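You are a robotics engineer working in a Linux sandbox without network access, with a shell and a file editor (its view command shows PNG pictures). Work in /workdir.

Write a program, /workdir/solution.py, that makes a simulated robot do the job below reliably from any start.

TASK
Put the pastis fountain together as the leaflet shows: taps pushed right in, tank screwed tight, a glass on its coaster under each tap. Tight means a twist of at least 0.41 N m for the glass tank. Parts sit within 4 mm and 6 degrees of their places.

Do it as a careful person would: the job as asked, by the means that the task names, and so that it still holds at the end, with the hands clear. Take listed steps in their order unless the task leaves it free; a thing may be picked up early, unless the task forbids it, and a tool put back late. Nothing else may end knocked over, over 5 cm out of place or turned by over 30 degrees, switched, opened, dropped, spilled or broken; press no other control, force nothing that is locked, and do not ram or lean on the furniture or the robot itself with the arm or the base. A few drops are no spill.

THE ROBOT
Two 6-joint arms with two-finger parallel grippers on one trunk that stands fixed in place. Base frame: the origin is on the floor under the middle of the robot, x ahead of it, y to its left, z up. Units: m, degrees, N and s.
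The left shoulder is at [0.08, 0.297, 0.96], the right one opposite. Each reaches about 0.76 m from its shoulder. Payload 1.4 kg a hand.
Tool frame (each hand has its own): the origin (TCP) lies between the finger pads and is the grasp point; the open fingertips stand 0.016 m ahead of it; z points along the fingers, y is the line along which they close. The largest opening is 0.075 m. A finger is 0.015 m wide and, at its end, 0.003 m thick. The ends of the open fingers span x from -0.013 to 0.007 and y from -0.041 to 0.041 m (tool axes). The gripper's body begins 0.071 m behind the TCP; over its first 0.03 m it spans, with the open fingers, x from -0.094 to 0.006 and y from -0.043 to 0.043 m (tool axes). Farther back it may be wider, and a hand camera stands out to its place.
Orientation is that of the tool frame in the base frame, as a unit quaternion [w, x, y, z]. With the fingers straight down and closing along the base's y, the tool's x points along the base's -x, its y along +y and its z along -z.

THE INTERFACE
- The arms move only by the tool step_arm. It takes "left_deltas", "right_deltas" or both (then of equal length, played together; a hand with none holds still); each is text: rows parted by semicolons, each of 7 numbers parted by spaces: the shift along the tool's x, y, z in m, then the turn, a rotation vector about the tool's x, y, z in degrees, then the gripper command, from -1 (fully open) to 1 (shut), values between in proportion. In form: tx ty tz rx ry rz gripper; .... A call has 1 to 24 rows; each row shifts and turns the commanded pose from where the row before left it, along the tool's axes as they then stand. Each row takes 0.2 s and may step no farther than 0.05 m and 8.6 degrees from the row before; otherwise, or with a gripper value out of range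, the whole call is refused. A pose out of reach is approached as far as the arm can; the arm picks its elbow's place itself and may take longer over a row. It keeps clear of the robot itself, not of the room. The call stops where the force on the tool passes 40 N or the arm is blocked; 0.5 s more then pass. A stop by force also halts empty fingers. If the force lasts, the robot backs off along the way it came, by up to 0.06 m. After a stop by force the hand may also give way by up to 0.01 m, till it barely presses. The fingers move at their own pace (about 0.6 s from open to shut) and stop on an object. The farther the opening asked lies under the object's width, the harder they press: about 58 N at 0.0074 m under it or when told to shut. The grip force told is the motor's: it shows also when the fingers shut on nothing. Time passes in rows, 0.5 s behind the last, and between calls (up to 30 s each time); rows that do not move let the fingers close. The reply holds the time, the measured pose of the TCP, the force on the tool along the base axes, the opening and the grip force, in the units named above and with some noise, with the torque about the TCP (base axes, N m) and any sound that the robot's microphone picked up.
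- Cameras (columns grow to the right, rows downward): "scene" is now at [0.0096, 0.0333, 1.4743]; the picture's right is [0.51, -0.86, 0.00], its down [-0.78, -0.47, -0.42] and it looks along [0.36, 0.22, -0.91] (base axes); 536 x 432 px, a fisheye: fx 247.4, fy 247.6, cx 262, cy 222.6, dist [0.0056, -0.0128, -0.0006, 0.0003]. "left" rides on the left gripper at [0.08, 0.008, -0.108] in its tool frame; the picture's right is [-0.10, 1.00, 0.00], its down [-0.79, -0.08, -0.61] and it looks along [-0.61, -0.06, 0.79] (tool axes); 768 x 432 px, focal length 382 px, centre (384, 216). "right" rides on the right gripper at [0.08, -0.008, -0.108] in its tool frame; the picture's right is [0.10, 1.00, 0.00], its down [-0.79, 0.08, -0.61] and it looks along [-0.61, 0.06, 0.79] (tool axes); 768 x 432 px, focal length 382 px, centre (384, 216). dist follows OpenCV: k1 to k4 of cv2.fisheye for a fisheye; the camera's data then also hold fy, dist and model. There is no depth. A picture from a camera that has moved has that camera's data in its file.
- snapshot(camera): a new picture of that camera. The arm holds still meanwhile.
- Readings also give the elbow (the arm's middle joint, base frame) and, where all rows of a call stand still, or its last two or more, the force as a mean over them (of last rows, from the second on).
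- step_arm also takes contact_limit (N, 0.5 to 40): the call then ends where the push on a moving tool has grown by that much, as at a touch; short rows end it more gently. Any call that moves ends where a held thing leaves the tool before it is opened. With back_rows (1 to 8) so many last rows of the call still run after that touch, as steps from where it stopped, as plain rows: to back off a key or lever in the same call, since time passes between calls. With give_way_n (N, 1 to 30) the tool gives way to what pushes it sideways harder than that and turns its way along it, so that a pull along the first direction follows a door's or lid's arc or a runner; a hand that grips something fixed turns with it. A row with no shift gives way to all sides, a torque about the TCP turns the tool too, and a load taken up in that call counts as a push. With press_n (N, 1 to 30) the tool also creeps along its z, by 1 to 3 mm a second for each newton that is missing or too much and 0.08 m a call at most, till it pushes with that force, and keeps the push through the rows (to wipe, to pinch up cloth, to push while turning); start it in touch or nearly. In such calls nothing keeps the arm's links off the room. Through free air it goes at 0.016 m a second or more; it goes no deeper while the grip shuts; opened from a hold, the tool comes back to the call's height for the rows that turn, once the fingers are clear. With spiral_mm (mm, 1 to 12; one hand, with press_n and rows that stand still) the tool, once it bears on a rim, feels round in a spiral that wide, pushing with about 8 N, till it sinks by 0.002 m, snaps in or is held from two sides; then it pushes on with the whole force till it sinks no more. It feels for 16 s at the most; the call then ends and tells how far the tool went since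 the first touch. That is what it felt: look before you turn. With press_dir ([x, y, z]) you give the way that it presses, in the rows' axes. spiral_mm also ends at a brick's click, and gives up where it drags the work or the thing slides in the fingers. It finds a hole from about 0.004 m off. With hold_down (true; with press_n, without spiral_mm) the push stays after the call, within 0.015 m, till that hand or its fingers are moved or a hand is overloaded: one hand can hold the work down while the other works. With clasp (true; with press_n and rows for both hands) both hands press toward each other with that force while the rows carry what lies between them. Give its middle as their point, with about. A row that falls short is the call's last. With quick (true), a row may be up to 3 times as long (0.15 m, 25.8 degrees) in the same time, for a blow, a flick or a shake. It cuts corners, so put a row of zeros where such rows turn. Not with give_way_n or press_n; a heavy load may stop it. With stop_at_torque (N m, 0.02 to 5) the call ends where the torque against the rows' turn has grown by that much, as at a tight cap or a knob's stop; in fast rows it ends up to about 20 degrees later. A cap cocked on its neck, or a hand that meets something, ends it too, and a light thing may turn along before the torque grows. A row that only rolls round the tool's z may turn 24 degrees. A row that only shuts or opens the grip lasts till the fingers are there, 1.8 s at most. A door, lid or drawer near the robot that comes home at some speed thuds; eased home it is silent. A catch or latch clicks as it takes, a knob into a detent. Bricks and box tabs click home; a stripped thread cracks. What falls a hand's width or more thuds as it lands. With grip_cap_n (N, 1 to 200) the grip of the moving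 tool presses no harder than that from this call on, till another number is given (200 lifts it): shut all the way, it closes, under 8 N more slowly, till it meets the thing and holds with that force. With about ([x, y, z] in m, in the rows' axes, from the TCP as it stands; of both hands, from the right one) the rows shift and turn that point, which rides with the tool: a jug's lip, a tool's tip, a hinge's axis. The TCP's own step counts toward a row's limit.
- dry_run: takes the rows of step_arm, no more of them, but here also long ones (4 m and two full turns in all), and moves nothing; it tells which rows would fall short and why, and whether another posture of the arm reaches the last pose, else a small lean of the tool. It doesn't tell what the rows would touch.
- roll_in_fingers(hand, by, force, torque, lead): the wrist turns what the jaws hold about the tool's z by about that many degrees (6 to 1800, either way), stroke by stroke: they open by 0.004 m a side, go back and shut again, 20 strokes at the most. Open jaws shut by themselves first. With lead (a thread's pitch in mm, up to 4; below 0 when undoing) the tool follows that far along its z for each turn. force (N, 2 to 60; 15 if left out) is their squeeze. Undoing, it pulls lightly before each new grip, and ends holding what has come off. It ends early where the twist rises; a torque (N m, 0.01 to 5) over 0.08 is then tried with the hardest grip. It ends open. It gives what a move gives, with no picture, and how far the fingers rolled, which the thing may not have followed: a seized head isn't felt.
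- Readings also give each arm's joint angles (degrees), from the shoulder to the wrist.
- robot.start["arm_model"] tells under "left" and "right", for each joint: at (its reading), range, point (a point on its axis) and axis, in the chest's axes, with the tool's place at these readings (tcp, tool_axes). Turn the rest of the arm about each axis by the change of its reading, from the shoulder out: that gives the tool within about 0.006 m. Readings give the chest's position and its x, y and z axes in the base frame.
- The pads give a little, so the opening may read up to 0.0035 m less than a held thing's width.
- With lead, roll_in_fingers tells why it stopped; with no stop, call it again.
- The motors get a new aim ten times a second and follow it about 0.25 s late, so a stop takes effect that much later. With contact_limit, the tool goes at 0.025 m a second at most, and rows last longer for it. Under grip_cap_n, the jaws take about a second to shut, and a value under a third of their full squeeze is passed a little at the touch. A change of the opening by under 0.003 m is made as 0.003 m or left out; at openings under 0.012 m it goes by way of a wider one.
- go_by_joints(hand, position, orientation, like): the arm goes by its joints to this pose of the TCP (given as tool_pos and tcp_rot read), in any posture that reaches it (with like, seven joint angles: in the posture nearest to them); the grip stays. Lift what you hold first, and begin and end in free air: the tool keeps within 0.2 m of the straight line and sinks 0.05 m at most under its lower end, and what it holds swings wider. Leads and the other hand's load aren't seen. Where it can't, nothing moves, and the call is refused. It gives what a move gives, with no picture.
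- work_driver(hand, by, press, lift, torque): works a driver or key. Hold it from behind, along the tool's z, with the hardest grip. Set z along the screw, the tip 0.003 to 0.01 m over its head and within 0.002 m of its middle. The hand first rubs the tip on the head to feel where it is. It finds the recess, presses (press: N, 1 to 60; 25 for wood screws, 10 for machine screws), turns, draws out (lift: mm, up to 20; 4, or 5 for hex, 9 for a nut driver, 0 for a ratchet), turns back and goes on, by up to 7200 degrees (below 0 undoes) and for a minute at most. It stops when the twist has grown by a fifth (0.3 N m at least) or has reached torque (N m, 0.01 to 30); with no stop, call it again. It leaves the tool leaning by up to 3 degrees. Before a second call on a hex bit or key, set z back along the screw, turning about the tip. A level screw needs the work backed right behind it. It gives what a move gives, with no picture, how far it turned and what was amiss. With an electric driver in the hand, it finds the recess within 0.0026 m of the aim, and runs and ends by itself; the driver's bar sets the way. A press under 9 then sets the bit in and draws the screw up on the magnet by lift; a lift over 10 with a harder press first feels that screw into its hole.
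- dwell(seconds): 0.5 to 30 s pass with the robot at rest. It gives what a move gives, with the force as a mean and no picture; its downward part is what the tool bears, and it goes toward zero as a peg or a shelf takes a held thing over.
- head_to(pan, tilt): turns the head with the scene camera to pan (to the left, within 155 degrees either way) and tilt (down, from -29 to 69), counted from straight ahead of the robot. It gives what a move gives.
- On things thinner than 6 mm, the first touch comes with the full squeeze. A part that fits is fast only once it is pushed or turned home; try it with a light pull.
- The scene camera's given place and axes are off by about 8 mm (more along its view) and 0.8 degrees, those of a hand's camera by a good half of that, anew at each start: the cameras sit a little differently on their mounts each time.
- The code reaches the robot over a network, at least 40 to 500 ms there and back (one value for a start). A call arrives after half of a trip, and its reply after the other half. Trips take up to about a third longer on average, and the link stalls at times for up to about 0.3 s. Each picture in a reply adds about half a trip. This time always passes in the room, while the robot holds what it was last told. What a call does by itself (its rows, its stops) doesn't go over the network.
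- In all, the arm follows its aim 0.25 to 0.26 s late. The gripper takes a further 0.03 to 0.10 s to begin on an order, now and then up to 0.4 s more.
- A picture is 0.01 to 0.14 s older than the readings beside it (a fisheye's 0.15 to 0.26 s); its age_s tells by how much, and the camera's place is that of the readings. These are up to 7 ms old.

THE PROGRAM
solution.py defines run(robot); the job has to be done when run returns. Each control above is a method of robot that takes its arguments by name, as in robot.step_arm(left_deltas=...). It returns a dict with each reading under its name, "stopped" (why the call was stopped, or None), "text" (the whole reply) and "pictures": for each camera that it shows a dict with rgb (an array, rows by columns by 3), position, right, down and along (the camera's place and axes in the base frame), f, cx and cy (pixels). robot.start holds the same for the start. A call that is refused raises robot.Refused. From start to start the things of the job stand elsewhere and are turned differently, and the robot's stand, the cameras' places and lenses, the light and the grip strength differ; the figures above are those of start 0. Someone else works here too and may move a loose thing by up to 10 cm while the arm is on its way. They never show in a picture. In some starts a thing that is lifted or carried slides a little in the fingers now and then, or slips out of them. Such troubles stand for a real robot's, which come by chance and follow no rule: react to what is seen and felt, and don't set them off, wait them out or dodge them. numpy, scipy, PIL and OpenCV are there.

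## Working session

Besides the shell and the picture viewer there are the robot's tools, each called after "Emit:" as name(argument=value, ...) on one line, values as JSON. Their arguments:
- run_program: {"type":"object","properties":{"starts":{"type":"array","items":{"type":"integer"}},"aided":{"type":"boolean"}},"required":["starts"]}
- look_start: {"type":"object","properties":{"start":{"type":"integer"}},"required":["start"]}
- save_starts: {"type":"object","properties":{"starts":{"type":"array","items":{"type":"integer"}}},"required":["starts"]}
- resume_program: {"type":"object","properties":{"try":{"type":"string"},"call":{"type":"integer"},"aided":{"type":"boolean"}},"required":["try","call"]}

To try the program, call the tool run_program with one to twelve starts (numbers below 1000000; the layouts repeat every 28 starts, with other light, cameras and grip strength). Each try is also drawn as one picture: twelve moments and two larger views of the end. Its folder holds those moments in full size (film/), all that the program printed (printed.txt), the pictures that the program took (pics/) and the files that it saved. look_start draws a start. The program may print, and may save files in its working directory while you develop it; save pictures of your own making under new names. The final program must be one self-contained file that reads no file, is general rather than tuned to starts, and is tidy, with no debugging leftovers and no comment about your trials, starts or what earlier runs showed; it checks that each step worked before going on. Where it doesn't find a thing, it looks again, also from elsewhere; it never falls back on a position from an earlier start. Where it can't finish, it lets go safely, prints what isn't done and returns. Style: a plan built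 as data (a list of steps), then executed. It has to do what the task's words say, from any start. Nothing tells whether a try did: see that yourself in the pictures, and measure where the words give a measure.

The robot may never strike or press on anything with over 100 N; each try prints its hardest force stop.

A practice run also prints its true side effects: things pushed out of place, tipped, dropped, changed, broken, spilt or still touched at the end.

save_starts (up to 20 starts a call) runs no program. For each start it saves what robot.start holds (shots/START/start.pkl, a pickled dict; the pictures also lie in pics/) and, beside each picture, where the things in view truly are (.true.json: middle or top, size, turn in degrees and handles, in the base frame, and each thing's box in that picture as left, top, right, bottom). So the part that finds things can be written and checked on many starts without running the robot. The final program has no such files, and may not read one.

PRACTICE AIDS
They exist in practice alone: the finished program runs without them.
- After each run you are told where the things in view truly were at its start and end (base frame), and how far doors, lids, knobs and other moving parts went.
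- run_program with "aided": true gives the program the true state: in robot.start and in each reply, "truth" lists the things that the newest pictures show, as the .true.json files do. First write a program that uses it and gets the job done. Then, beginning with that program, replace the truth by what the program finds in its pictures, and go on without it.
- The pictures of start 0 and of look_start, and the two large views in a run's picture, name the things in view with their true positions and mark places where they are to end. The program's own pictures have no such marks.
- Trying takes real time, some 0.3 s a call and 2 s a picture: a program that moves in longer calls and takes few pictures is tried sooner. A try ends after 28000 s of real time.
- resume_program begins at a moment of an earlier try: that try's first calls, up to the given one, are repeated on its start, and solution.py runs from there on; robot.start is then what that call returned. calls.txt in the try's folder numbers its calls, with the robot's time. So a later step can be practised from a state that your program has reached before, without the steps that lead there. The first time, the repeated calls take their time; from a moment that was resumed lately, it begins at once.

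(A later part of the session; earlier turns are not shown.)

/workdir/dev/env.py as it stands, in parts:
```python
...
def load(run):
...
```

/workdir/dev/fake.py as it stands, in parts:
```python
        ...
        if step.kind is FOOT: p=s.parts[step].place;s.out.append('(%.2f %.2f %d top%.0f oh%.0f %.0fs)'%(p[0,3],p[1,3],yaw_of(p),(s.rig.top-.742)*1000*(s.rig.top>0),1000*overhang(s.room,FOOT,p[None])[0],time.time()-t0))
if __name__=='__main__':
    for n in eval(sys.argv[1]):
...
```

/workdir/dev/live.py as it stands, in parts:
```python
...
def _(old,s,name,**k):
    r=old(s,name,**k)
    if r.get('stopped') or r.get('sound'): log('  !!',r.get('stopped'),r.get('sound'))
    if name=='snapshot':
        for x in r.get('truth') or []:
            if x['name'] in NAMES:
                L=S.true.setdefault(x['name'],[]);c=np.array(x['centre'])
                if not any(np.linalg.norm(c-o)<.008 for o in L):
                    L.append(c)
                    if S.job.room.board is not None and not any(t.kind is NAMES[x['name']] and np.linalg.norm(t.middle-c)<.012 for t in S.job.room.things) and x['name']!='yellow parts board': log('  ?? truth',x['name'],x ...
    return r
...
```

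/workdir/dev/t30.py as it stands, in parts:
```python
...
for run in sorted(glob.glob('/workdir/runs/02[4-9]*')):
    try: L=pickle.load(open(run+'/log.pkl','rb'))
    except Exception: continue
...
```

```bash
cd /workdir; cat src/p6a_search.py; cat src/p4_parts.py
```

```text
# ---------------------------------------------------------------- searching pictures for the parts

BOARD_HEIGHT = 0.742  # roughly; the pictures tell it better
BOARD_HALF, BOARD_THICKNESS = np.array([0.165, 0.44]), 0.012


@functools.lru_cache(4000)
def template(kind, on_stand, direction, count):
    """Some points, with their directions, of a kind's outline as it is seen from a direction."""
    points, directions = outline(kind.solids + kind.stand * on_stand, kind.middle + 0.3 * unit(np.array(direction) + 0.01))
    some = np.linspace(0, len(points) - 1, count).astype(int)
    return np.insert(points[some], 3, 1, axis=1).T.astype(np.float32), directions[some].T.astype(np.float32)


def likeness(kind, on_stand, places, views, count):
    """A quick score, for each of many places, of how well a kind's outline falls on edges in the views."""
    total, weight = np.zeros(len(places)), np.zeros(len(places))
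    middles = places[:, :3, :3] @ kind.middle + places[:, :3, 3]
    for view in views:
        near = np.linalg.norm(middles - view.eye, axis=1) < 0.47 + kind.radius
        inside = view.frames(view.project(middles), -kind.radius * 1000)
        own = np.flatnonzero(near & inside & ((middles - view.eye) @ view.camera[:3, 2] > 0.05))
        bearings = np.round(4.5 * unit(np.einsum("nji,nj->ni", places[own, :3, :3], view.eye - middles[own])))
        groups = bearings @ [1, 16, 256]
        lens = np.c_[np.eye(3, 2) * view.focal / 2, np.r_[view.centre / 2 + 0.5, 1]] @ inverse(view.camera)[:3]
        for first in np.unique(groups, return_index=True)[1]:
            group = own[groups == groups[first]]
            points, directions = template(kind, on_stand, tuple(bearings[first]), count)
            matrices = (lens @ places[group]).astype(np.float32).transpose(1, 0, 2)
            (x, y, depth), (dx, dy, dz) = matrices @ points, matrices[..., :3] @ directions
            x, y = x / np.maximum(depth, 0.01), y / np.maximum(depth, 0.01)
            way = (np.arctan2(dy - y * dz, dx - x * dz) * np.float32(8 / np.pi) + 8.5).astype(int) & 7
            rows, columns = view.edge_map.shape[:2]
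            values = view.edge_map[y.clip(0, rows - 1).astype(int), x.clip(0, columns - 1).astype(int), way].astype(np.float32)
            total[group] += np.nansum(values, 1) / values.shape[1]
            weight[group] += np.isfinite(values).mean(1)
    return total / (weight + 0.5)


def grid(xs, ys, step):
    return np.stack(np.meshgrid(np.arange(*xs, step), np.arange(*ys, step)), -1).reshape(-1, 2)


def resting_places(kind, board, spots, stances):
    """Places with a kind's middle over spots of the board's plane: flat on board or table, or aslant on the edge."""
    beyond = np.sign(spots) * np.maximum(abs(spots) - BOARD_HALF + 0.025, 0)
    slants = [(np.eye(3), np.ones(len(spots), bool))]
    for heading, tilt in itertools.product(np.radians(range(0, 360, 45)), (15, 22, 29) if kind.radius < 0.08 else ()):
        outward = np.array([np.cos(heading), np.sin(heading), 0])
        slants.append((spin(tilt * np.cross(UP, outward)), (unit(beyond) @ outward[:2] > 0.9) & (abs(beyond).max(1) < 0.05)))
    found = []
    for stance, (slant, own) in itertools.product(stances, slants):
        rotation = slant @ stance[:3, :3]
        points = (kind.points - kind.middle) @ rotation.T
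        points = points[points[:, 2] < points[:, 2].min() + BOARD_THICKNESS + 0.002]
        over = (abs(spots[own, None] + points[:, :2]) < BOARD_HALF).all(2)
        on_board = np.where(over, -points[:, 2], -1).max(1)
        on_table = -points[:, 2].min() - BOARD_THICKNESS
        if slant[2, 2] == 1:
            stable = (abs(spots[own]) < BOARD_HALF + 0.003).all(1) | (on_board < on_table)
        else:
            stable = abs(on_board - on_table) < 0.003
        places = np.tile(pose(rotation=rotation), (stable.sum(), 1, 1))
        places[:, :3, 3] = np.c_[spots[own], np.maximum(on_board, on_table)][stable] - rotation @ kind.middle
        found.append(places)
    return board @ np.vstack(found)


def nearest_views(views, point, count=6):
    seeing = [view for view in views if view.frames(view.project(point), -10)]
    return sorted(seeing, key=lambda view: np.linalg.norm(view.eye - point) + 0.15 * ~view.sees(point[None])[0])[:count]


def best_fits(kind, on_stand, places, views, count):
    """Exact fits at the most promising of many places."""
    places = places[np.argsort(-likeness(kind, on_stand, places, views, 20))[:3000]]
    scores = likeness(kind, on_stand, places, views, 40 + int(600 * kind.radius))
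    middles = places[:, :3, :3] @ kind.middle + places[:, :3, 3]
    fits = []
    while len(fits) < count and scores.max(initial=0) > 0.08:
        best = np.argmax(scores)
        slant = 5 if 8 < tilt_of(places[best]) < 172 else 1.2
        fits.append(refine(kind.solids + kind.stand * on_stand, places[best], nearest_views(views, middles[best]),
                           [0.004, 0.004, 0.003, slant, slant, 8], 10, pose(middles[best]), wobble=0.6))
        scores[np.linalg.norm(middles - middles[best], axis=1) < 0.012] = 0
    return fits


class Thing:
    """A part and what is known of its place. While it is held, hold is its pose in the tool's frame, in a grip."""

    def __init__(self, kind, place, on_stand=False):
        self.kind, self.place, self.on_stand = kind, place, on_stand
        self.hold, self.grip, self.clarity = None, None, kind.clarity
        self.origin = place  # where it was last taken from

    @property
    def shape(self):
        return self.kind.solids + self.kind.stand * self.on_stand

    @property
    def solids(self):
        return moved(self.shape, self.place)

    @property
    def middle(self):
        return carry(self.place, self.kind.middle)

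    def outline(self, eye):
        return carry(self.place, outline(self.shape, carry(inverse(self.place), eye))[0])

    def overlaps(self, other):
        return any(gap(moved(first.kind.solids, first.place), np.vstack([carry(second.place, second.kind.points), second.middle])).min() < -0.002
                   for first, second in ((self, other), (other, self)))


def pick_out(wanted, fits, known=(), least=0.62):
    """Things for a list of kinds, from the clearest of the fits (kind, on_stand, fit) that do not overlap.

    least is the share of its kind's clarity that a fit must have.
    """
    found = []
    for kind, on_stand, fit in sorted(fits, key=lambda own: -own[2].support / own[0].clarity):
        thing = Thing(kind, fit.place, on_stand)
        missing = wanted.count(kind) > sum(other.kind is kind for other in found)
        if missing and fit.support > least * kind.clarity and not any(map(thing.overlaps, found + list(known))):
            found.append(thing)
    return found


def loose_fits(kind, count, grounds, views, known=()):
    """Fits of a kind with its middle over a spot of one of the grounds (plane, spots).

    It is sought standing, then fallen over, until so many of it show clearly.
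    """
    fits = []
    for stances in [kind.standing, *kind.lying]:
        if len(pick_out([kind] * count, fits, known, 0.85)) < count:
            places = np.vstack([resting_places(kind, plane, spots, stances) for plane, spots in grounds])
            fits += [(kind, False, fit) for fit in best_fits(kind, False, places, views, 5)]
    return fits


def board_under(things):
    """The board's pose, from the parts on its holders and those that stand flat on it."""
    held = sorted((thing for thing in things if thing.on_stand), key=lambda thing: (thing.kind is TAP, thing.place[0, 3]))
    seen, own = np.array([thing.place[:3, 3] for thing in held]), np.array([place[:3, 3] for _, place in STANDS])
    rough = shift(*(seen - own).mean(0))
    flat = [thing.place[:3, 3] for thing in things if not thing.on_stand and tilt_of(thing.place) < 4
            and abs(thing.place[2, 3] - rough[2, 3]) < 0.006]

    def misses(values):
        board = rough @ nudge(values)
        return np.r_[(carry(board, own) - seen).ravel(), carry(inverse(board), np.reshape(flat, (-1, 3)))[:, 2], 0.001 * values[3:5]]

    result = optimize.least_squares(misses, np.zeros(6), x_scale=[0.001] * 3 + [0.2] * 3, gtol=1e-12)
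    if abs(result.fun).max() > 0.008:
        raise Trouble("the board's holders do not show")
    return rough @ nudge(result.x)


def find_parts(wanted, views):
    """The board's pose and the things for a list of kinds."""
    fits = []
    for kind, stand in dict(STANDS).items():
        places = np.array([shift(x, y, BOARD_HEIGHT) @ stand for x, y in grid((0.3, 0.7), (-0.2, 0.4), 0.005)])
        fits += [(kind, True, fit) for fit in best_fits(kind, True, places, views, 4)]
    things = pick_out(wanted, fits)
    if len(things) == len(STANDS):
        board = board_under(things)
        for kind in dict.fromkeys(kind for kind in wanted if not kind.stand):
            spots = grid((-0.13, 0.13), (-0.2, 0.2), 0.006) if kind is FOOT else grid((-0.23, 0.19), (-0.51, 0.51), 0.005)
            fits += loose_fits(kind, wanted.count(kind), [(board, spots)], views)
        things = pick_out(wanted, fits)
    missing = [kind.name for kind in set(wanted) if wanted.count(kind) > sum(thing.kind is kind for thing in things)]
    if missing:
        raise Trouble("not found: " + ", ".join(missing))
    return board_under(things), things


# ---------------------------------------------------------------- the shapes of the hand and the parts

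# a finger's corners in the tool frame; y counts outward from half the opening
BLADE = [(6.5, -0.8, 12.2), (6.5, 2, 12.2), (-5.9, 0.1, 13.7), (-5.9, 2, 13.7), (8.6, 2.2, -56), (6, 14, -56),
         (-67.9, 3.4, -56), (-67.9, 9.4, -56), (-21.6, 0.3, -4), (-21.6, 3.3, -4)]
WEDGE = [(7.4, 4.9, -11), (6.4, 2.4, -11), (-26, 3.9, -11), (7.7, 23.2, -56), (7.7, 4, -56), (-58, 14.5, -56),
         (-58, 6, -56)]


@functools.lru_cache(64)
def finger_solids(width):
    return [Hull(np.array(corners) * [1, side, 1] + [0, side * width * 500, 0])
            for corners in (BLADE, WEDGE) for side in (1, -1)]


@functools.lru_cache(64)
def hand_screens(hand, width):
    """Solids a little larger than what the hand hides from its camera."""
    half = width * 500
    grown = [Hull([np.add(corner, step) * [1, side, 1] + [0, side * half, 0] for corner in corners
                   for step in ((0.7, 0.7, 0.7), (-0.7, -0.7, 0.7))]) for corners in (BLADE, WEDGE) for side in (1, -1)]
    roots = [box((-90, 9), (side * (half + 1), side * (half + 26)), (-75, -55)) for side in (1, -1)]
    return grown + roots + [box((-90, 9), (SIDE[hand] * (half - 37), SIDE[hand] * (half + 26)), (-90, -62))]


@functools.lru_cache(64)
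def hand_balls(width):
    """Balls (x, y, z, radius) in the tool frame that fill the fingers, the gripper and its camera."""
    chains = [((4.7, 1.5, 14.4), (-4.3, 1.5, 14.4), 1.6, 1.6, 3), ((4.7, 2, 8), (4.5, 3, -11), 2, 3, 4),
              ((-8.5, 2, 8), (-25, 3, -11), 2, 3, 5), ((3.5, 4.5, -18), (-2, 13, -53), 4.5, 11, 5),
              ((-29, 4, -18), (-56, 11, -52), 4, 9, 6), ((-4, 2.5, -3), (-27, 12, -50), 2.5, 10, 6),
              ((-3, 14, -62), (-84, 14, -62), 12, 11, 6)]
    finger = np.vstack([np.linspace((*start, first), (*end, last), count) for start, end, first, last, count in chains])
    balls = [(finger + [0, width * 500, 0, 0]) * [1, side, 1, 1] for side in (1, -1)]
    balls.append([(x, y, -82, 18) for x in np.linspace(-79, -9, 4) for y in np.linspace(-29, 29, 4)])
    balls.append([(-44, 0, -115, 33), (-44, 0, -140, 33), (-44, 0, -166, 40), (-80, 0, -105, 18)])
    balls.append([(84, 0, -113, 24), (58, 0, -120, 12), (35, 0, -124, 12), (10, 0, -128, 12)])
    return np.vstack(balls) / 1000


def squares(*levels):
    """The corners of a square bar along z, from (height, half width) pairs."""
    return [(x * half, y * half, z) for z, half in levels for x in (1, -1) for y in (1, -1)]


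TURN_STEP = 15  # degrees between the turns in which a round part is tried


def every_way(stance):
    return [turn_z(yaw) @ stance for yaw in range(0, 360, TURN_STEP)]


class Kind:
    """A kind of part, with z up in its frame.

    clarity is the share of its outline that pictures usually show, period the turn about z after which it looks
    the same (0: any), stand the solids of the holder that it comes on, and tilts the turns about x in which it
    comes to rest when it falls over.
    """

    def __init__(self, name, solids, mass=0.0, clarity=1.0, period=0, stand=(), tilts=()):
        self.name, self.solids, self.mass, self.clarity = name, solids, mass, clarity
        self.period, self.stand = period, list(stand)
        eyes = np.vstack([np.eye(3), -np.eye(3)]) + 0.3
        points = np.vstack([outline(solids, eye)[0] for eye in eyes])
        self.points = points[np.unique(np.floor(points / 0.007), axis=0, return_index=True)[1]]
        self.middle = (points.min(0) + points.max(0)) / 2
        self.radius = np.linalg.norm(points - self.middle, axis=1).max()
        self.turns = np.array([turn_z(angle) for angle in range(0, 360, period or TURN_STEP)])
        self.standing = [turn_z(yaw) for yaw in range(0, period or 1, 5 if self.radius > 0.1 else TURN_STEP)]
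        self.lying = [every_way(turn_x(tilt)) for tilt in tilts]


ALONG_X = turn_y(90)
RING = [(32 + 1.1 * np.cos(angle), 18.5 + 1.1 * np.sin(angle)) for angle in np.radians(range(-30, 211, 30))]
FOOT_TOP = 0.018  # the height of the foot's plate
FOOT = Kind("foot", [
    box((-100, 100), (-35, 35), (0, 3)), box((-117.2, 117.2), (-51.7, 51.7), (2.3, 17)),
    Lathe([(0, 18), (26.3, 18), (26.3, 21.5), (15.1, 28), (8, 39.7), (0, 39.7)]),
    Lathe([(0, 38.4), (7.7, 38.4), (12.9, 57.4), (8.9, 85), (6, 110.1), (0, 110.1)]),
    Lathe([(0, 109.1), (5.6, 109.1), (13, 117.9), (13, 122), (0, 122)]),
    Hull(squares((121, 6), (136.7, 6), (139, 4.5))), Lathe(RING, shift(-0.072)), Lathe(RING, shift(0.072))], 1.15, 0.6, 180)
COASTER = Kind("coaster", [rod(24, 0, 1), Lathe([(0, 0.8), (29, 0.8), (29, 14), (26, 14), (24.2, 4), (0, 4)])], 0.03, 0.75)
GLASS = Kind("glass", [
    Lathe([(0, 0), (21, 0), (28, 74), (0, 74)], clear=True), Lathe([(26.9, 62), (27.1, 62), (27.4, 67), (27.2, 67)]),
    Lathe([(0, 9.8), (19.3, 9.8), (0, 9.9)], clear=True)], 0.1, 0.36, tilts=[84.5])
BLOCK = Kind("block", [
    box((-27.8, 27.8), (-13.8, 13.8), (0, 24)),
    Lathe([(0, 23), (15.5, 23), (15.5, 27), (8.8, 27), (8.8, 37.5), (7.1, 40), (0, 40)]),
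    *(box((27 * side, 27.82 * side), (-4.4, 4.4), (7.6, 16.4)) for side in (1, -1))], 0.28, 0.52, 180, tilts=[86.5])
TAP = Kind("tap", [
    Hull(squares((-17, 2.8), (-15.4, 4.5), (0.5, 4.5)), ALONG_X),
    Lathe([(0, 0), (8, 0), (8, 3.2), (4.7, 3.2), (4.7, 37), (0, 37)], ALONG_X),
    Lathe([(0, -6), (7.8, -6), (8.5, 9.3), (2.9, 11.3), (2.9, 15), (0, 15)], shift(0.02)),
    Hull([(20 + x * (2.8 - cut[0]), y * (12.9 - cut[1]), 20.7 + z * (6.4 - cut[2])) for cut in 1.2 - 1.2 * np.eye(3)
          for x, y, z in itertools.product((1, -1), repeat=3)]),
    rod(3.5, 36, 43, ALONG_X), rod(3.5, -16.4, -0.5, shift(0.044))], 0.04, 0.48, 360,
    [box((-15.7, -2), (4.9, 8.8), (-22, 3.5)), box((-15.7, -2), (-8.8, -4.9), (-22, 3.5)),
     box((30.2, 35), (-8.5, 8.5), (-22, -4.9))], tilts=[76, -76])
SEAL = Kind("seal", [Lathe([(10.1, 0), (18.3, 0), (18.3, 5), (10.1, 5)])], 0.005, 0.68, 0,
            [Lathe([(0, -10), (14, -10), (14, 0), (8, 0), (8, 6), (0, 6)])])
TANK = Kind("tank", [
    Lathe([(0, 0), (17, 0), (17, 12), (20.3, 15), (0, 15)]),
    Lathe([(0, 11), (18, 11), (31.5, 20), (40.2, 30), (45.7, 42), (46.8, 52), (43.7, 63), (34.8, 74), (28.4, 85), (0, 85)],
          clear=True),
    Lathe([(26.2, 85), (28.4, 85), (28.4, 100), (26.2, 100)])], 0.3, 0.57, tilts=[52, 112, 84])
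SIEVE = Kind("sieve", [Lathe([(0, 0), (22, 0), (24.7, 4.5), (24.7, 29), (28.5, 29), (28.5, 43), (26.5, 43), (25, 40.5),
                              (25, 32), (21.5, 32), (21.5, 3), (0, 3)])], 0.05, 0.62, tilts=[81.5])
LID = Kind("lid", [
    Lathe([(0, 0), (23.4, 0), (23.4, 6.5), (29.5, 6.5), (29.5, 9.5), (15, 17), (3, 21), (0, 21)]),
    Lathe([(0, 20), (3, 20), (3, 26.7), (8.3, 26.7), (8.3, 37.7), (3.9, 42), (0, 42)])], 0.04, 0.62)
BOARD = box((-165, 165), (-440, 440), (-12, 0))
STANDS = [(SEAL, shift(-0.115, 0.36, 0.01)), (TAP, shift(-0.115, -0.27, 0.022) @ turn_z(-90)),
          (TAP, shift(-0.035, -0.27, 0.022) @ turn_z(-90))]  # where the board holds parts
FITTINGS = [(Kind("holder", kind.stand), place) for kind, place in STANDS] + [(Kind("stud", [rod(8, 0, 12)]), shift(-0.01, 0.31))]


class Grip:
    """A way to hold a part. The jaws close along the part's y axis turned by a heading, round a point on its x axis.

    Lengths are in mm: floor is how low on the part the fingertips go, depth where on the pads the part's upright
    axis crosses them. force is the squeeze in N. leans are those of the fingers that suit a part that stands.
    All this is given in a frame on the part, if not in its own.
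    """

    def __init__(self, width, floor, depth, force, heading=0, x=0, leans=(0, 10, 20, 30, 38, 45, 52), penalty=0.0,
                 frame=np.eye(4)):
        self.width, self.force, self.leans, self.penalty = width / 1000, force, leans, penalty
        self.opening = min(self.width + 0.02, FULL_OPENING)
        self.pad, self.floor = shift(z=depth / 1000), frame @ shift(x / 1000, 0, floor / 1000) @ turn_z(heading)

    def tools(self, leans):
        """The tool's pose in the part's frame for each of some leans."""
        heights = (0.016 - self.pad[2, 3]) * abs(np.cos(np.radians(leans))) + 0.0055 * abs(np.sin(np.radians(leans)))
        pads = np.array([shift(z=height) @ pointing(0, lean) for height, lean in zip(heights, leans)])
        return self.floor @ pads @ inverse(self.pad)


EVERY_LEAN = range(-116, 125, 8)  # for a part that has fallen over
GRIPS = {
    FOOT: [Grip(12, 124.5, 9, 200, heading, leans=(0, 10, 18, 25, 30, 34, 38, 43)) for heading in (0, 90)],
    COASTER: [Grip(58, 5, 11, 20)],
    GLASS: [Grip(55, 52, 3, 18)],
    BLOCK: [Grip(56, 6, 7, 40, 90), Grip(28, 6, 7, 40, 0, -19, penalty=1.5)],
    TAP: [Grip(width, floor, 10, 200, heading, 20, range(-20, 53, 8), penalty)
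          for width, floor, headings, penalty in ((5.6, 13, (90, -90), 0), (25.8, 14, (0, 180), 0.5)) for heading in headings],
    SEAL: [Grip(37, -1.5, 13, 4), Grip(37, 1.2, 14, 4, penalty=2)],
    TANK: [Grip(57, 87, 10, 30)],
    SIEVE: [Grip(57, 31.5, 10, 20)],
    LID: [Grip(16.6, 26, 9, 25)],
}
SIDE_GRIPS = {TAP: [Grip(width, floor, 11, 40, heading, x, penalty=1.5, frame=shift(z=middle / 1000) @ turn_x(roll))
                    for width, floor, x, middle in ((33, -5, 20, 10.5), (9, -4.5, -9, 0))
                    for roll in (90, -90) for heading in (0, 180)]}  # further ways to hold a part that has fallen over
```

```bash
cd /workdir; python3 dev/lg.py 032_start220 | cut -c1-300 | head -70
```

```text
63 survey max err 4 | 63 foot: [0.506 0.195] 8 | 63 1coaster: coL20/0
   66 ?? truth blue coaster [0.411, -0.021, 0.749] 24.0 0
   66 TROUBLE Missing('the coaster is not where it was') fit>fetch>take>grasp>refit
 | 66 1coaster:
   66 find coaster [0.360 0.058 0.748]
   73 found [0.411 -0.019 0.748] tilt 1 [0.411, -0.021, 0.749]
 coL20/0 a4 =-0.3/0.5 (0 1 0) | 99 2coaster: coL30/0 a4 =-0.3/1.7 (0 -1 0) | 124 1glass: glL30/0 a5 =0.7/1.8 (2 -1 0) | 152 2glass: glL30/0 a5 =0.7/0.9 (2 -1 0) | 179 block: blL20/0 a5 =-0.5/0.6 (-1 0 0) | 207 1tap: taL44/2
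   213 !! stopped in row 4 (left hand): the held thing left the tool; the commanded pose is now the measured one None
   213 TROUBLE Missing('the tap is not where it was') plug>fetch>take>line>follow>send
 | 213 1tap:
   215 find tap [0.477 -0.108 0.802]
   218 ?? truth little tap [0.469, -0.109, 0.766] -93.0 94
   266 TROUBLE in find Trouble('the tap cannot be found')
   266 TROUBLE Trouble('the tap cannot be found') recover>find
 | 266 1tap:
   266 find tap [0.477 -0.108 0.802]
   316 TROUBLE in find Trouble('the tap cannot be found')
   316 TROUBLE Trouble('the tap cannot be found') recover>find
 | 316 1tap:
   316 find tap [0.477 -0.108 0.802]
   366 TROUBLE in find Trouble('the tap cannot be found')
   366 TROUBLE Trouble('the tap cannot be found') recover>find
 | 366 1tap:
   366 find tap [0.477 -0.108 0.802]
   416 TROUBLE in find Trouble('the tap cannot be found')
   416 TROUBLE Trouble('the tap cannot be found') recover>find
 | 416 1tap:
   416 find tap [0.477 -0.108 0.802]
   466 found [0.721 0.094 0.736] tilt 56 None
 taL28/2 a5 =-0.0/0.6 (1 1 -1) | 501 2tap:
   501 TROUBLE Trouble('no hand can bring the tap to its place') plug>fetch>tip_over>transfer>best_hold
 | 501 2tap:
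   501 TROUBLE Trouble('no hand can bring the tap to its place') plug>fetch>tip_over>transfer>best_hold
 | 501 2tap:
   501 TROUBLE Trouble('no hand can bring the tap to its place') plug>fetch>tip_over>transfer>best_hold
 | 501 2tap:
   501 TROUBLE Trouble('no hand can bring the tap to its place') plug>fetch>tip_over>transfer>best_hold
 | 501 2tap:
   501 TROUBLE Trouble('no hand can bring the tap to its place') plug>fetch>tip_over>transfer>best_hold
 | 501 2tap:
   501 TROUBLE Trouble('no hand can bring the tap to its place') plug>fetch>tip_over>transfer>best_hold
```

```bash
cd /workdir; ls runs/032_start220/pics | awk -F_ '$1>=225 && $1<=265' | grep png | tr '\n' ' '; echo; ls runs/032_start213/pics | awk -F_ '$1>=120 && $1<=160' | grep png | tr '\n' ' '; cat dev/sup.py | head -30
```

```text
227_left.png 229_left.png 231_left.png 235_left.png 238_left.png 243_left.png 251_left.png 253_left.png 257_right.png 261_left.png 264_right.png 
120_left.png 122_left.png 124_left.png 129_left.png 132_left.png 137_left.png 143_left.png 150_left.png 152_left.png 156_right.png 160_left.png import re,glob,collections,numpy as np,sys
D=collections.defaultdict(list)
for f in sorted(glob.glob('/workdir/runs/0*/log.txt')):
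    if f.split('/')[3][:3]<sys.argv[1]: continue
    for l in open(f):
        m=re.match(r'(\d+) +(refit|held|find) (\w+) (\d\.\d+) n(\d+)',l)
        if m: D[m[3],m[2]].append((float(m[4]),f.split('/')[3][:3]+'_'+f.split('/')[3][9:]+':'+m[1]))
for k in sorted(D):
    v=sorted(D[k]);print(k,len(v),'med %.2f'%v[len(v)//2][0],' '.join('%.2f(%s)'%x for x in v[:3]))
```

```bash
cd /workdir; python3 -c "
import cv2,numpy as np
A=[cv2.imread('runs/032_start220/pics/%s_left.png'%n) for n in (235,238)]
B=[cv2.imread('runs/032_start213/pics/%s_left.png'%n) for n in (129,137)]
cv2.imwrite('dev/b.png',np.vstack([np.hstack(A),np.hstack(B)]))"
```

```text
(no output)
```

View /workdir/dev/b.png

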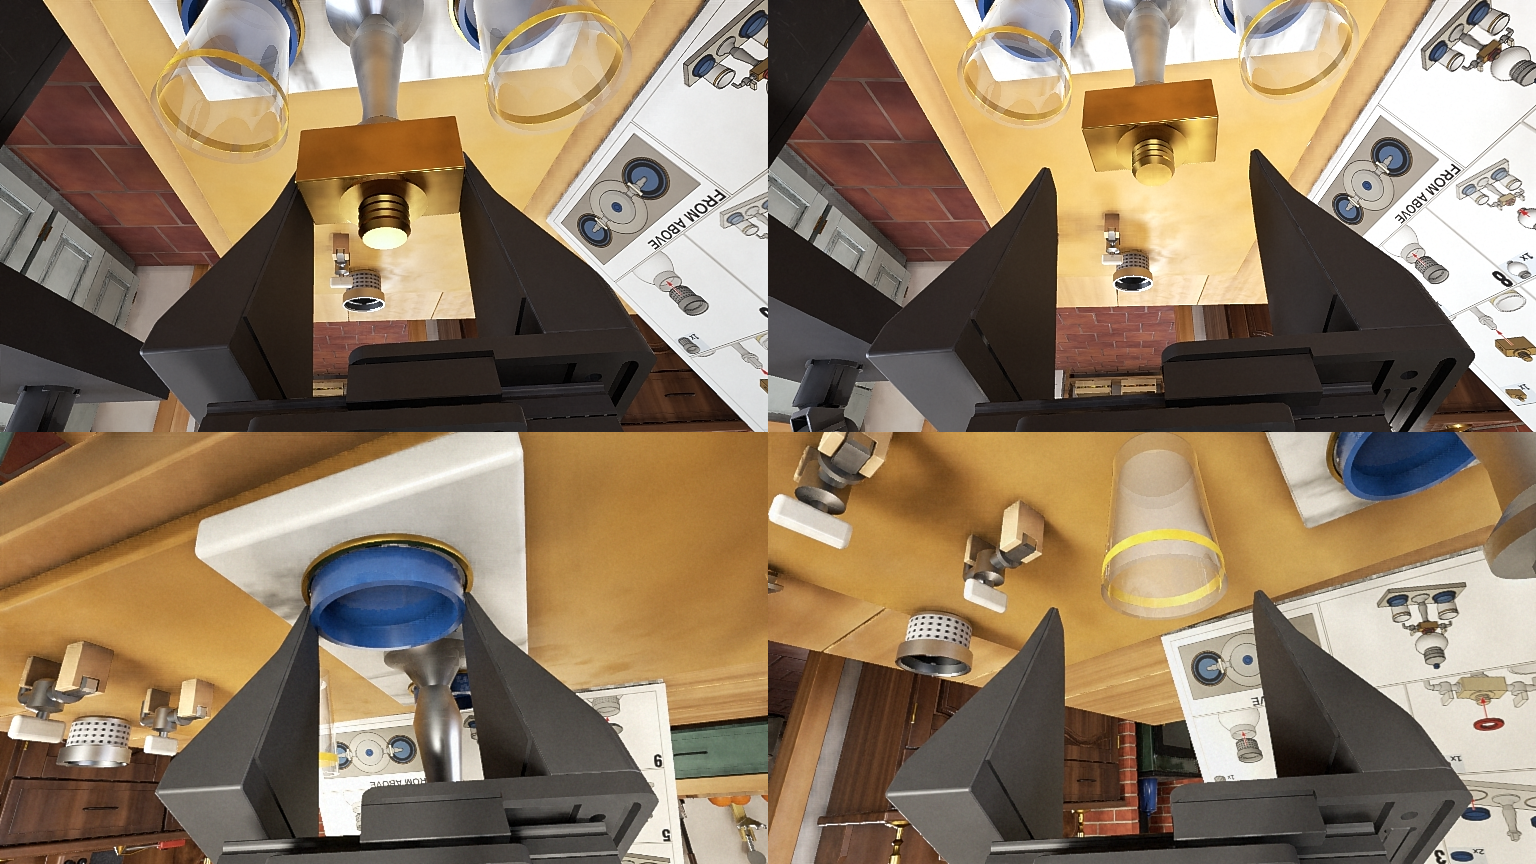

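```bash
cd /workdir; cat > dev/pic.py <<'E'
"""pic.py RUN_START:call ... -> dev/b.png ; the picture taken at or before my call number"""
import sys,glob,pickle,cv2,numpy as np
def files(run):
    run='/workdir/runs/'+run.replace('_','_start')
    L=pickle.load(open(run+'/log.pkl','rb'));F=sorted([f for f in glob.glob(run+'/pics/*.png') if not f.split('/')[-1].startswith('000')],key=lambda f:int(f.split('/')[-1].split('_')[0]))
    N=[i for i,l in enumerate(L) if l[0]=='snapshot']
    return dict(zip(N[::-1],F[::-1])),L
if __name__=='__main__':
    I=[]
    for a in sys.argv[1:]:
        run,n=a.split(':');D,_=files(run);k=max(k for k in D if k<=int(n));im=cv2.imread(D[k]);cv2.putText(im,'%s:%d'%(run,k),(4,16),0,.5,(0,255,255));I.append(im)
    if len(I)%2 and len(I)>1: I.append(I[0]*0)
    cv2.imwrite('/workdir/dev/b.png',np.vstack([np.hstack(I[i:i+2]) for i in range(0,len(I),2)]))
E
python3 dev/pic.py 032_220:218 032_220:221 032_213:127 032_213:130
```

```text
(no output)
```

View /workdir/dev/b.png

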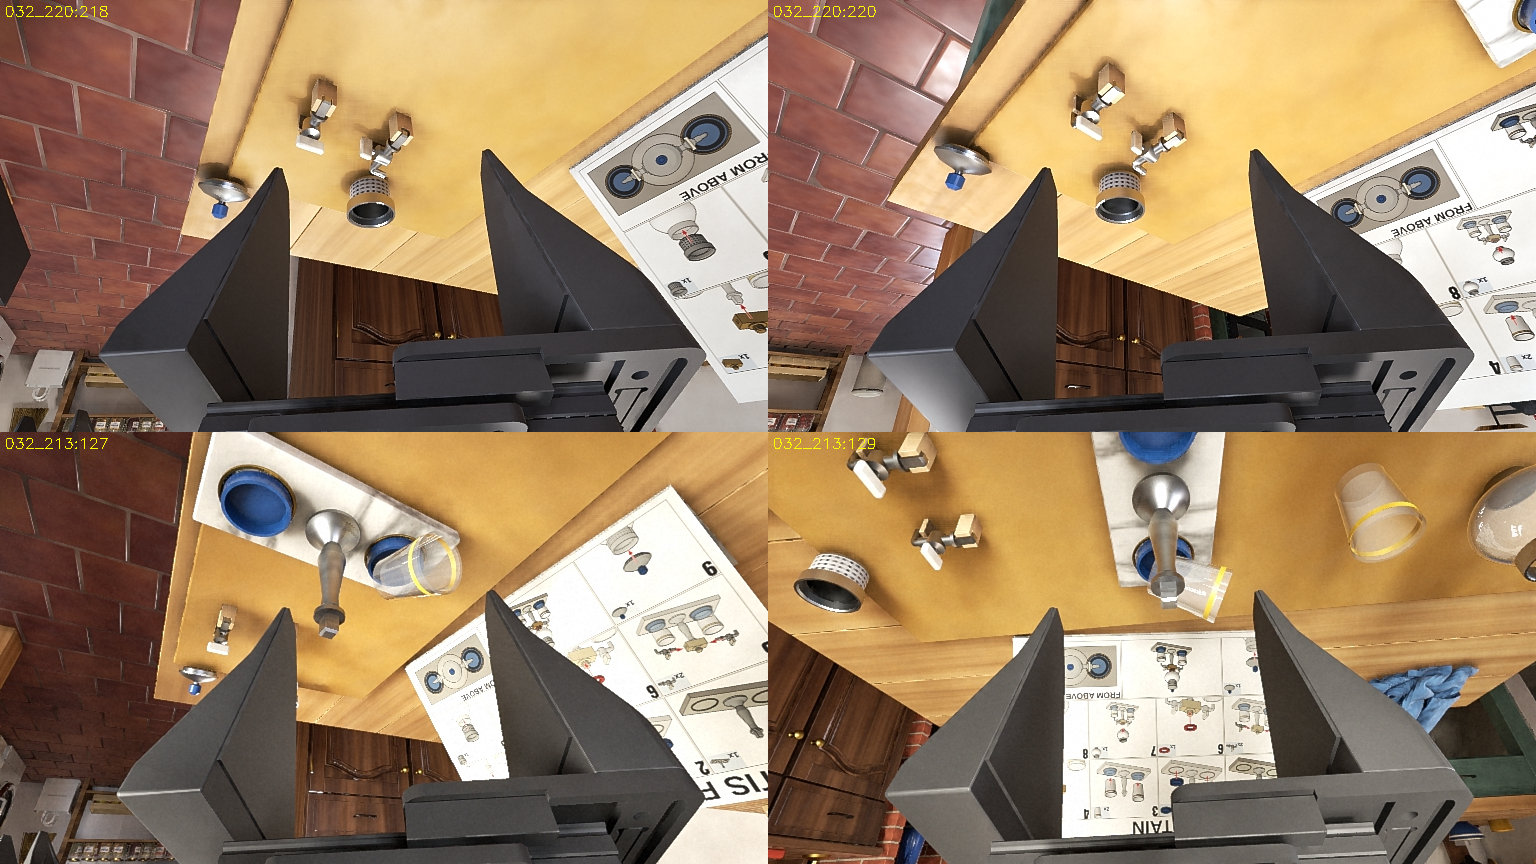

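```bash
cd /workdir; for f in runs/02[4-9]*/log.txt runs/03*/log.txt; do grep -A1 "left the tool" $f | grep TROUBLE | sed "s|^|$(echo $f | cut -d/ -f2) |" | cut -c1-150; grep -A400 "left the tool" $f | grep -m1 -E " found |cannot be found" | cut -c1-120; done; ls runs/02[4-9]* runs/03* -d | wc -l; cat src/p5_sight.py
```

```text
027_start120 93 TROUBLE Missing('the foot is not where it was') ['perform', 'stand', 'transfer', 'set_down', 'move', 'follow', 'send']
104   found [0.472 0.061 0.814] tilt 1 {'name': 'fountain foot', 'centre': [0.474, 0.062, 0.811], 'size': [0.236, 0.104,
027_start131 72 TROUBLE Missing('the coaster is not where it was') ['perform', 'fit', 'insert', 'move', 'follow', 'send']
82   found [0.515 0.012 0.751] tilt 1 {'name': 'blue coaster', 'centre': [0.519, 0.011, 0.749], 'size': [0.058, 0.058, 0
028_start131 523 TROUBLE Missing('the lid is not where it was') fit>run>move>follow>send
533   found [0.481 -0.219 0.766] tilt 1 [0.484, -0.219, 0.763]
028_start151 620 TROUBLE Missing('the lid is not where it was') fit>fetch>take>line>follow>send
629   found [0.463 -0.341 0.758] tilt 25 [0.464, -0.34, 0.759]
029_start198 152 TROUBLE Missing('the glass is not where it was') fit>run>move>follow>send
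162   found [0.551 0.241 0.779] tilt 2 [0.556, 0.24, 0.779]
029_start205 569 TROUBLE Missing('the lid is not where it was') fit>run>move>follow>send
579   found [0.419 -0.104 0.767] tilt 1 [0.423, -0.102, 0.763]
029_start211 354 TROUBLE Missing('the tank is not where it was') screw>fetch>take>line>follow>send
363   found [0.572 0.476 0.794] tilt 1 [0.574, 0.475, 0.792]
032_start213 122 TROUBLE Missing('the glass is not where it was') fit>run>move>follow>send
175 TROUBLE in find Trouble('the glass cannot be found')
032_start217 207 TROUBLE Missing('the block is not where it was') fit>run>move>follow>send
215   found [0.475 0.397 0.762] tilt 1 [0.476, 0.396, 0.762]
032_start220 213 TROUBLE Missing('the tap is not where it was') plug>fetch>take>line>follow>send
266 TROUBLE in find Trouble('the tap cannot be found')
38


# ---------------------------------------------------------------- pictures, and fitting shapes to their edges

COLOUR_MIX = np.array([[0.4, 0.4, 0.2], [0.8, 0, -0.8], [1.2, -1.2, 0]], np.float32)  # lightness and two hues


class View:
    """A picture of a hand camera, with the camera's true place."""

    def __init__(self, arm, picture):
        self.arm, self.joints, self.width = arm, arm.joints.copy(), arm.width
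        self.rgb = np.ascontiguousarray(picture["rgb"])
        self.focal, self.centre = picture["f"], np.array([picture["cx"], picture["cy"]]) - 0.5
        self.camera = arm.tool @ arm.mount

    @property
    def eye(self):
        return self.camera[:3, 3]

    @property
    def tool(self):
        return self.camera @ inverse(self.arm.mount)

    def project(self, points):
        local = carry(inverse(self.camera), points)
        return local[..., :2] / np.maximum(local[..., 2:], 0.01) * self.focal + self.centre

    def frames(self, pixels, margin=4):
        return ((pixels > margin) & (pixels < np.array(self.rgb.shape[1::-1]) - 1 - margin)).all(-1)

    def sees(self, points, screens=()):
        """Whether points lie in the picture, hidden neither by the hand nor by other solids."""
        hand = moved(hand_screens(self.arm.hand, self.width), self.tool)
        return self.frames(self.project(points)) & ~hidden(hand + list(screens), points, self.eye)

    def open_pixels(self):
        """A mask of the pixels that the hand does not cover."""
        mask = np.full(self.rgb.shape[:2], 255, np.uint8)
        for solid in moved(hand_screens(self.arm.hand, self.width), self.tool):
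            corners = self.project(carry(solid.frame, solid.corners)).astype(np.int32)
            cv2.fillConvexPoly(mask, cv2.convexHull(corners), 0)
        return mask

    def colours(self, pixels):
        flat = pixels.reshape(-1, pixels.shape[-2], 2).astype(np.float32)
        values = cv2.remap(self.rgb.astype(np.float32), flat, None, cv2.INTER_LINEAR, borderMode=cv2.BORDER_REPLICATE)
        return values.reshape(pixels.shape[:-1] + (3,))

    def edges_across(self, pixels, normals, reach):
        """Offsets and strengths (0 to 1) of the best edges that cross each normal within reach."""
        offsets = np.arange(-reach - 3, reach + 3.1, 0.5)
        sideways = np.array([-1.5, 0, 1.5])[:, None, None] * (normals[:, ::-1] * [1, -1])
        strips = self.colours((pixels + sideways)[:, :, None] + offsets[:, None] * normals[:, None])
        level = ndimage.uniform_filter1d(strips.mean((0, 3)), 9, axis=1) + 25
        strips = strips @ COLOUR_MIX.T
        across = np.linalg.norm(ndimage.gaussian_filter1d(strips.mean(0), 1.4, axis=1, order=1), axis=2) * 2
        along = np.linalg.norm(ndimage.gaussian_filter1d(strips[2] - strips[0], 1.4, axis=1), axis=2) / 3
        before, middle, after = across[:, 4:-6], across[:, 5:-5], across[:, 6:-4]
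        contrast = (np.maximum(across - 1.5 * along - 1, 0) / level)[:, 5:-5]
        strength = contrast ** 2 / (contrast ** 2 + 0.045 ** 2) * ((middle > before) & (middle >= after))
        places = offsets[5:-5] + 0.25 * (after - before) / np.maximum(2 * middle - before - after, 1e-6)
        best = np.argsort(-strength, axis=1)[:, :2 + int(reach / 2)]
        return np.take_along_axis(places, best, 1).clip(-99, 99), np.take_along_axis(strength, best, 1)

    def edge_map(self):
        """At half size and for eight directions: how clearly an edge runs that way nearby; NaN behind the hand."""
        smooth = cv2.GaussianBlur(self.rgb.astype(np.float32), (0, 0), 0.9)
        level = cv2.blur(smooth.mean(2), (5, 5)) + 25
        down, right = np.gradient(smooth @ COLOUR_MIX.T, axis=(0, 1))
        angles = np.linspace(0, np.pi, 8, endpoint=False, dtype=np.float32)
        across = np.stack([np.linalg.norm(np.cos(angle) * down - np.sin(angle) * right, axis=2) for angle in angles], 2)
        contrast = np.maximum(across - 1.5 * np.roll(across, 4, 2) - 1, 0) / level[..., None]
        strength = ndimage.maximum_filter(contrast ** 2 / (contrast ** 2 + 0.04 ** 2), (4, 4, 1))[::2, ::2]
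        strength = ndimage.gaussian_filter(strength, (1.1, 1.1, 0))
        strength -= 0.7 * ndimage.uniform_filter(strength.mean(2), 9)[..., None]
        strength[self.open_pixels()[::2, ::2] == 0] = np.nan
        strength[[0, -1]] = strength[:, [0, -1]] = np.nan
        return strength.astype(np.float16)


class Fit:
    """Where a shape was found. support is the share of its outline that lies on edges in the pictures."""

    def __init__(self, place, support=0.0, points=0, covariance=np.eye(6)):
        self.place, self.support, self.points, self.covariance = place, support, points, covariance


def sample_edges(solids, place, pivot, view, reach, screens, bare):
    """For the outline that a view shows: its shift per unit nudge about the pivot, and the edges near it."""
    points, directions = outline(solids, carry(inverse(place), view.eye))
    points, directions = carry(place, points), directions @ place[:3, :3].T
    pixels = view.project(points)
    tangents = view.project(points + SPACING * directions) - pixels
    lengths = np.linalg.norm(tangents, axis=1)
    kept = (view.frames(pixels) if bare else view.sees(points, screens)) & (lengths > 0.3)
    kept &= np.diff(np.floor(np.cumsum(np.minimum(lengths / 3, 1))), prepend=0) > 0
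    if kept.sum() < 8:
        return None
    points, pixels, normals = points[kept], pixels[kept], unit(tangents[kept, ::-1] * [1, -1])
    depth = (points - view.eye) @ view.camera[:3, 2]
    slope = np.c_[normals * view.focal, -(normals * (pixels - view.centre)).sum(1)] / depth[:, None]
    slope = slope @ view.camera[:3, :3].T
    slope = np.c_[slope @ pivot[:3, :3], np.radians(np.cross(points - pivot[:3, 3], slope)) @ pivot[:3, :3]]
    return (slope, normals, *view.edges_across(pixels, normals, reach))


def refine(solids, guess, views, spread, reach=8, pivot=None, screens=(), wobble=1.0, bare=False):
    """Fits a shape to the edges of pictures.

    spread is the guess's doubt along and about the pivot's axes (m and degrees), reach the first search
    distance in pixels and wobble the doubt of each camera's aim in pixels. screens may hide the shape.
    """
    pivot = guess if pivot is None else pivot
    random = np.random.default_rng(0)
    prior = np.r_[spread, np.full(2 * len(views), wobble if len(views) > 1 else 0.01)] ** -2.0
    values, place = np.zeros(len(prior)), guess
    for turn, reach in enumerate([reach, max(reach / 2, 3), 3]):
        blocks = []
        for index, view in enumerate(views):
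            own = pose((pivot @ nudge(values))[:3, 3], pivot[:3, :3])
            sample = sample_edges(solids, place, own, view, reach + (len(views) > 1), screens, bare)
            if sample:
                slope = np.zeros((len(sample[0]), len(prior)))
                slope[:, :6], slope[:, 6 + 2 * index:8 + 2 * index] = sample[:2]
                blocks.append((slope, sample[2] + (sample[0] @ values[:6])[:, None], sample[3]))
        if not blocks:
            return Fit(guess)
        slope, offsets, strengths = (np.vstack(column) for column in zip(*blocks))
        starts = values[None]
        if turn == 0:
            scatter = np.linalg.inv(slope[:, :6].T @ slope[:, :6] / len(slope) / (reach / 4) ** 2 + np.diag(prior[:6]))
            starts = np.zeros((int(1.5 * reach), len(prior)))
            starts[1:, :6] = random.normal(size=(len(starts) - 1, 6)) @ np.linalg.cholesky(scatter).T
        for width in np.geomspace(max(reach / 3.5, 1.3), 0.8, 9):
            misses = offsets - (starts @ slope.T)[..., None]
            pulls = strengths * np.exp(-0.5 * (misses / width) ** 2)
            total = pulls.sum(2)
            weights = total / (total + 0.25) / width ** 2 / 3
            normal = (slope.T * weights[:, None]) @ slope + np.diag(prior)
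            pull = (weights * (pulls * misses).sum(2) / (total + 1e-9)) @ slope - prior * starts
            starts = starts + 1.3 * np.linalg.solve(normal, pull[..., None])[..., 0]
        best = np.argmax(np.log(total + 0.25).sum(1) / 3 - 0.5 * starts ** 2 @ prior)
        values = starts[best]
        place = pivot @ nudge(values) @ inverse(pivot) @ guess
    return Fit(place, pulls[best].max(1).mean(), len(slope), np.linalg.inv(normal[best])[:6, :6])
```

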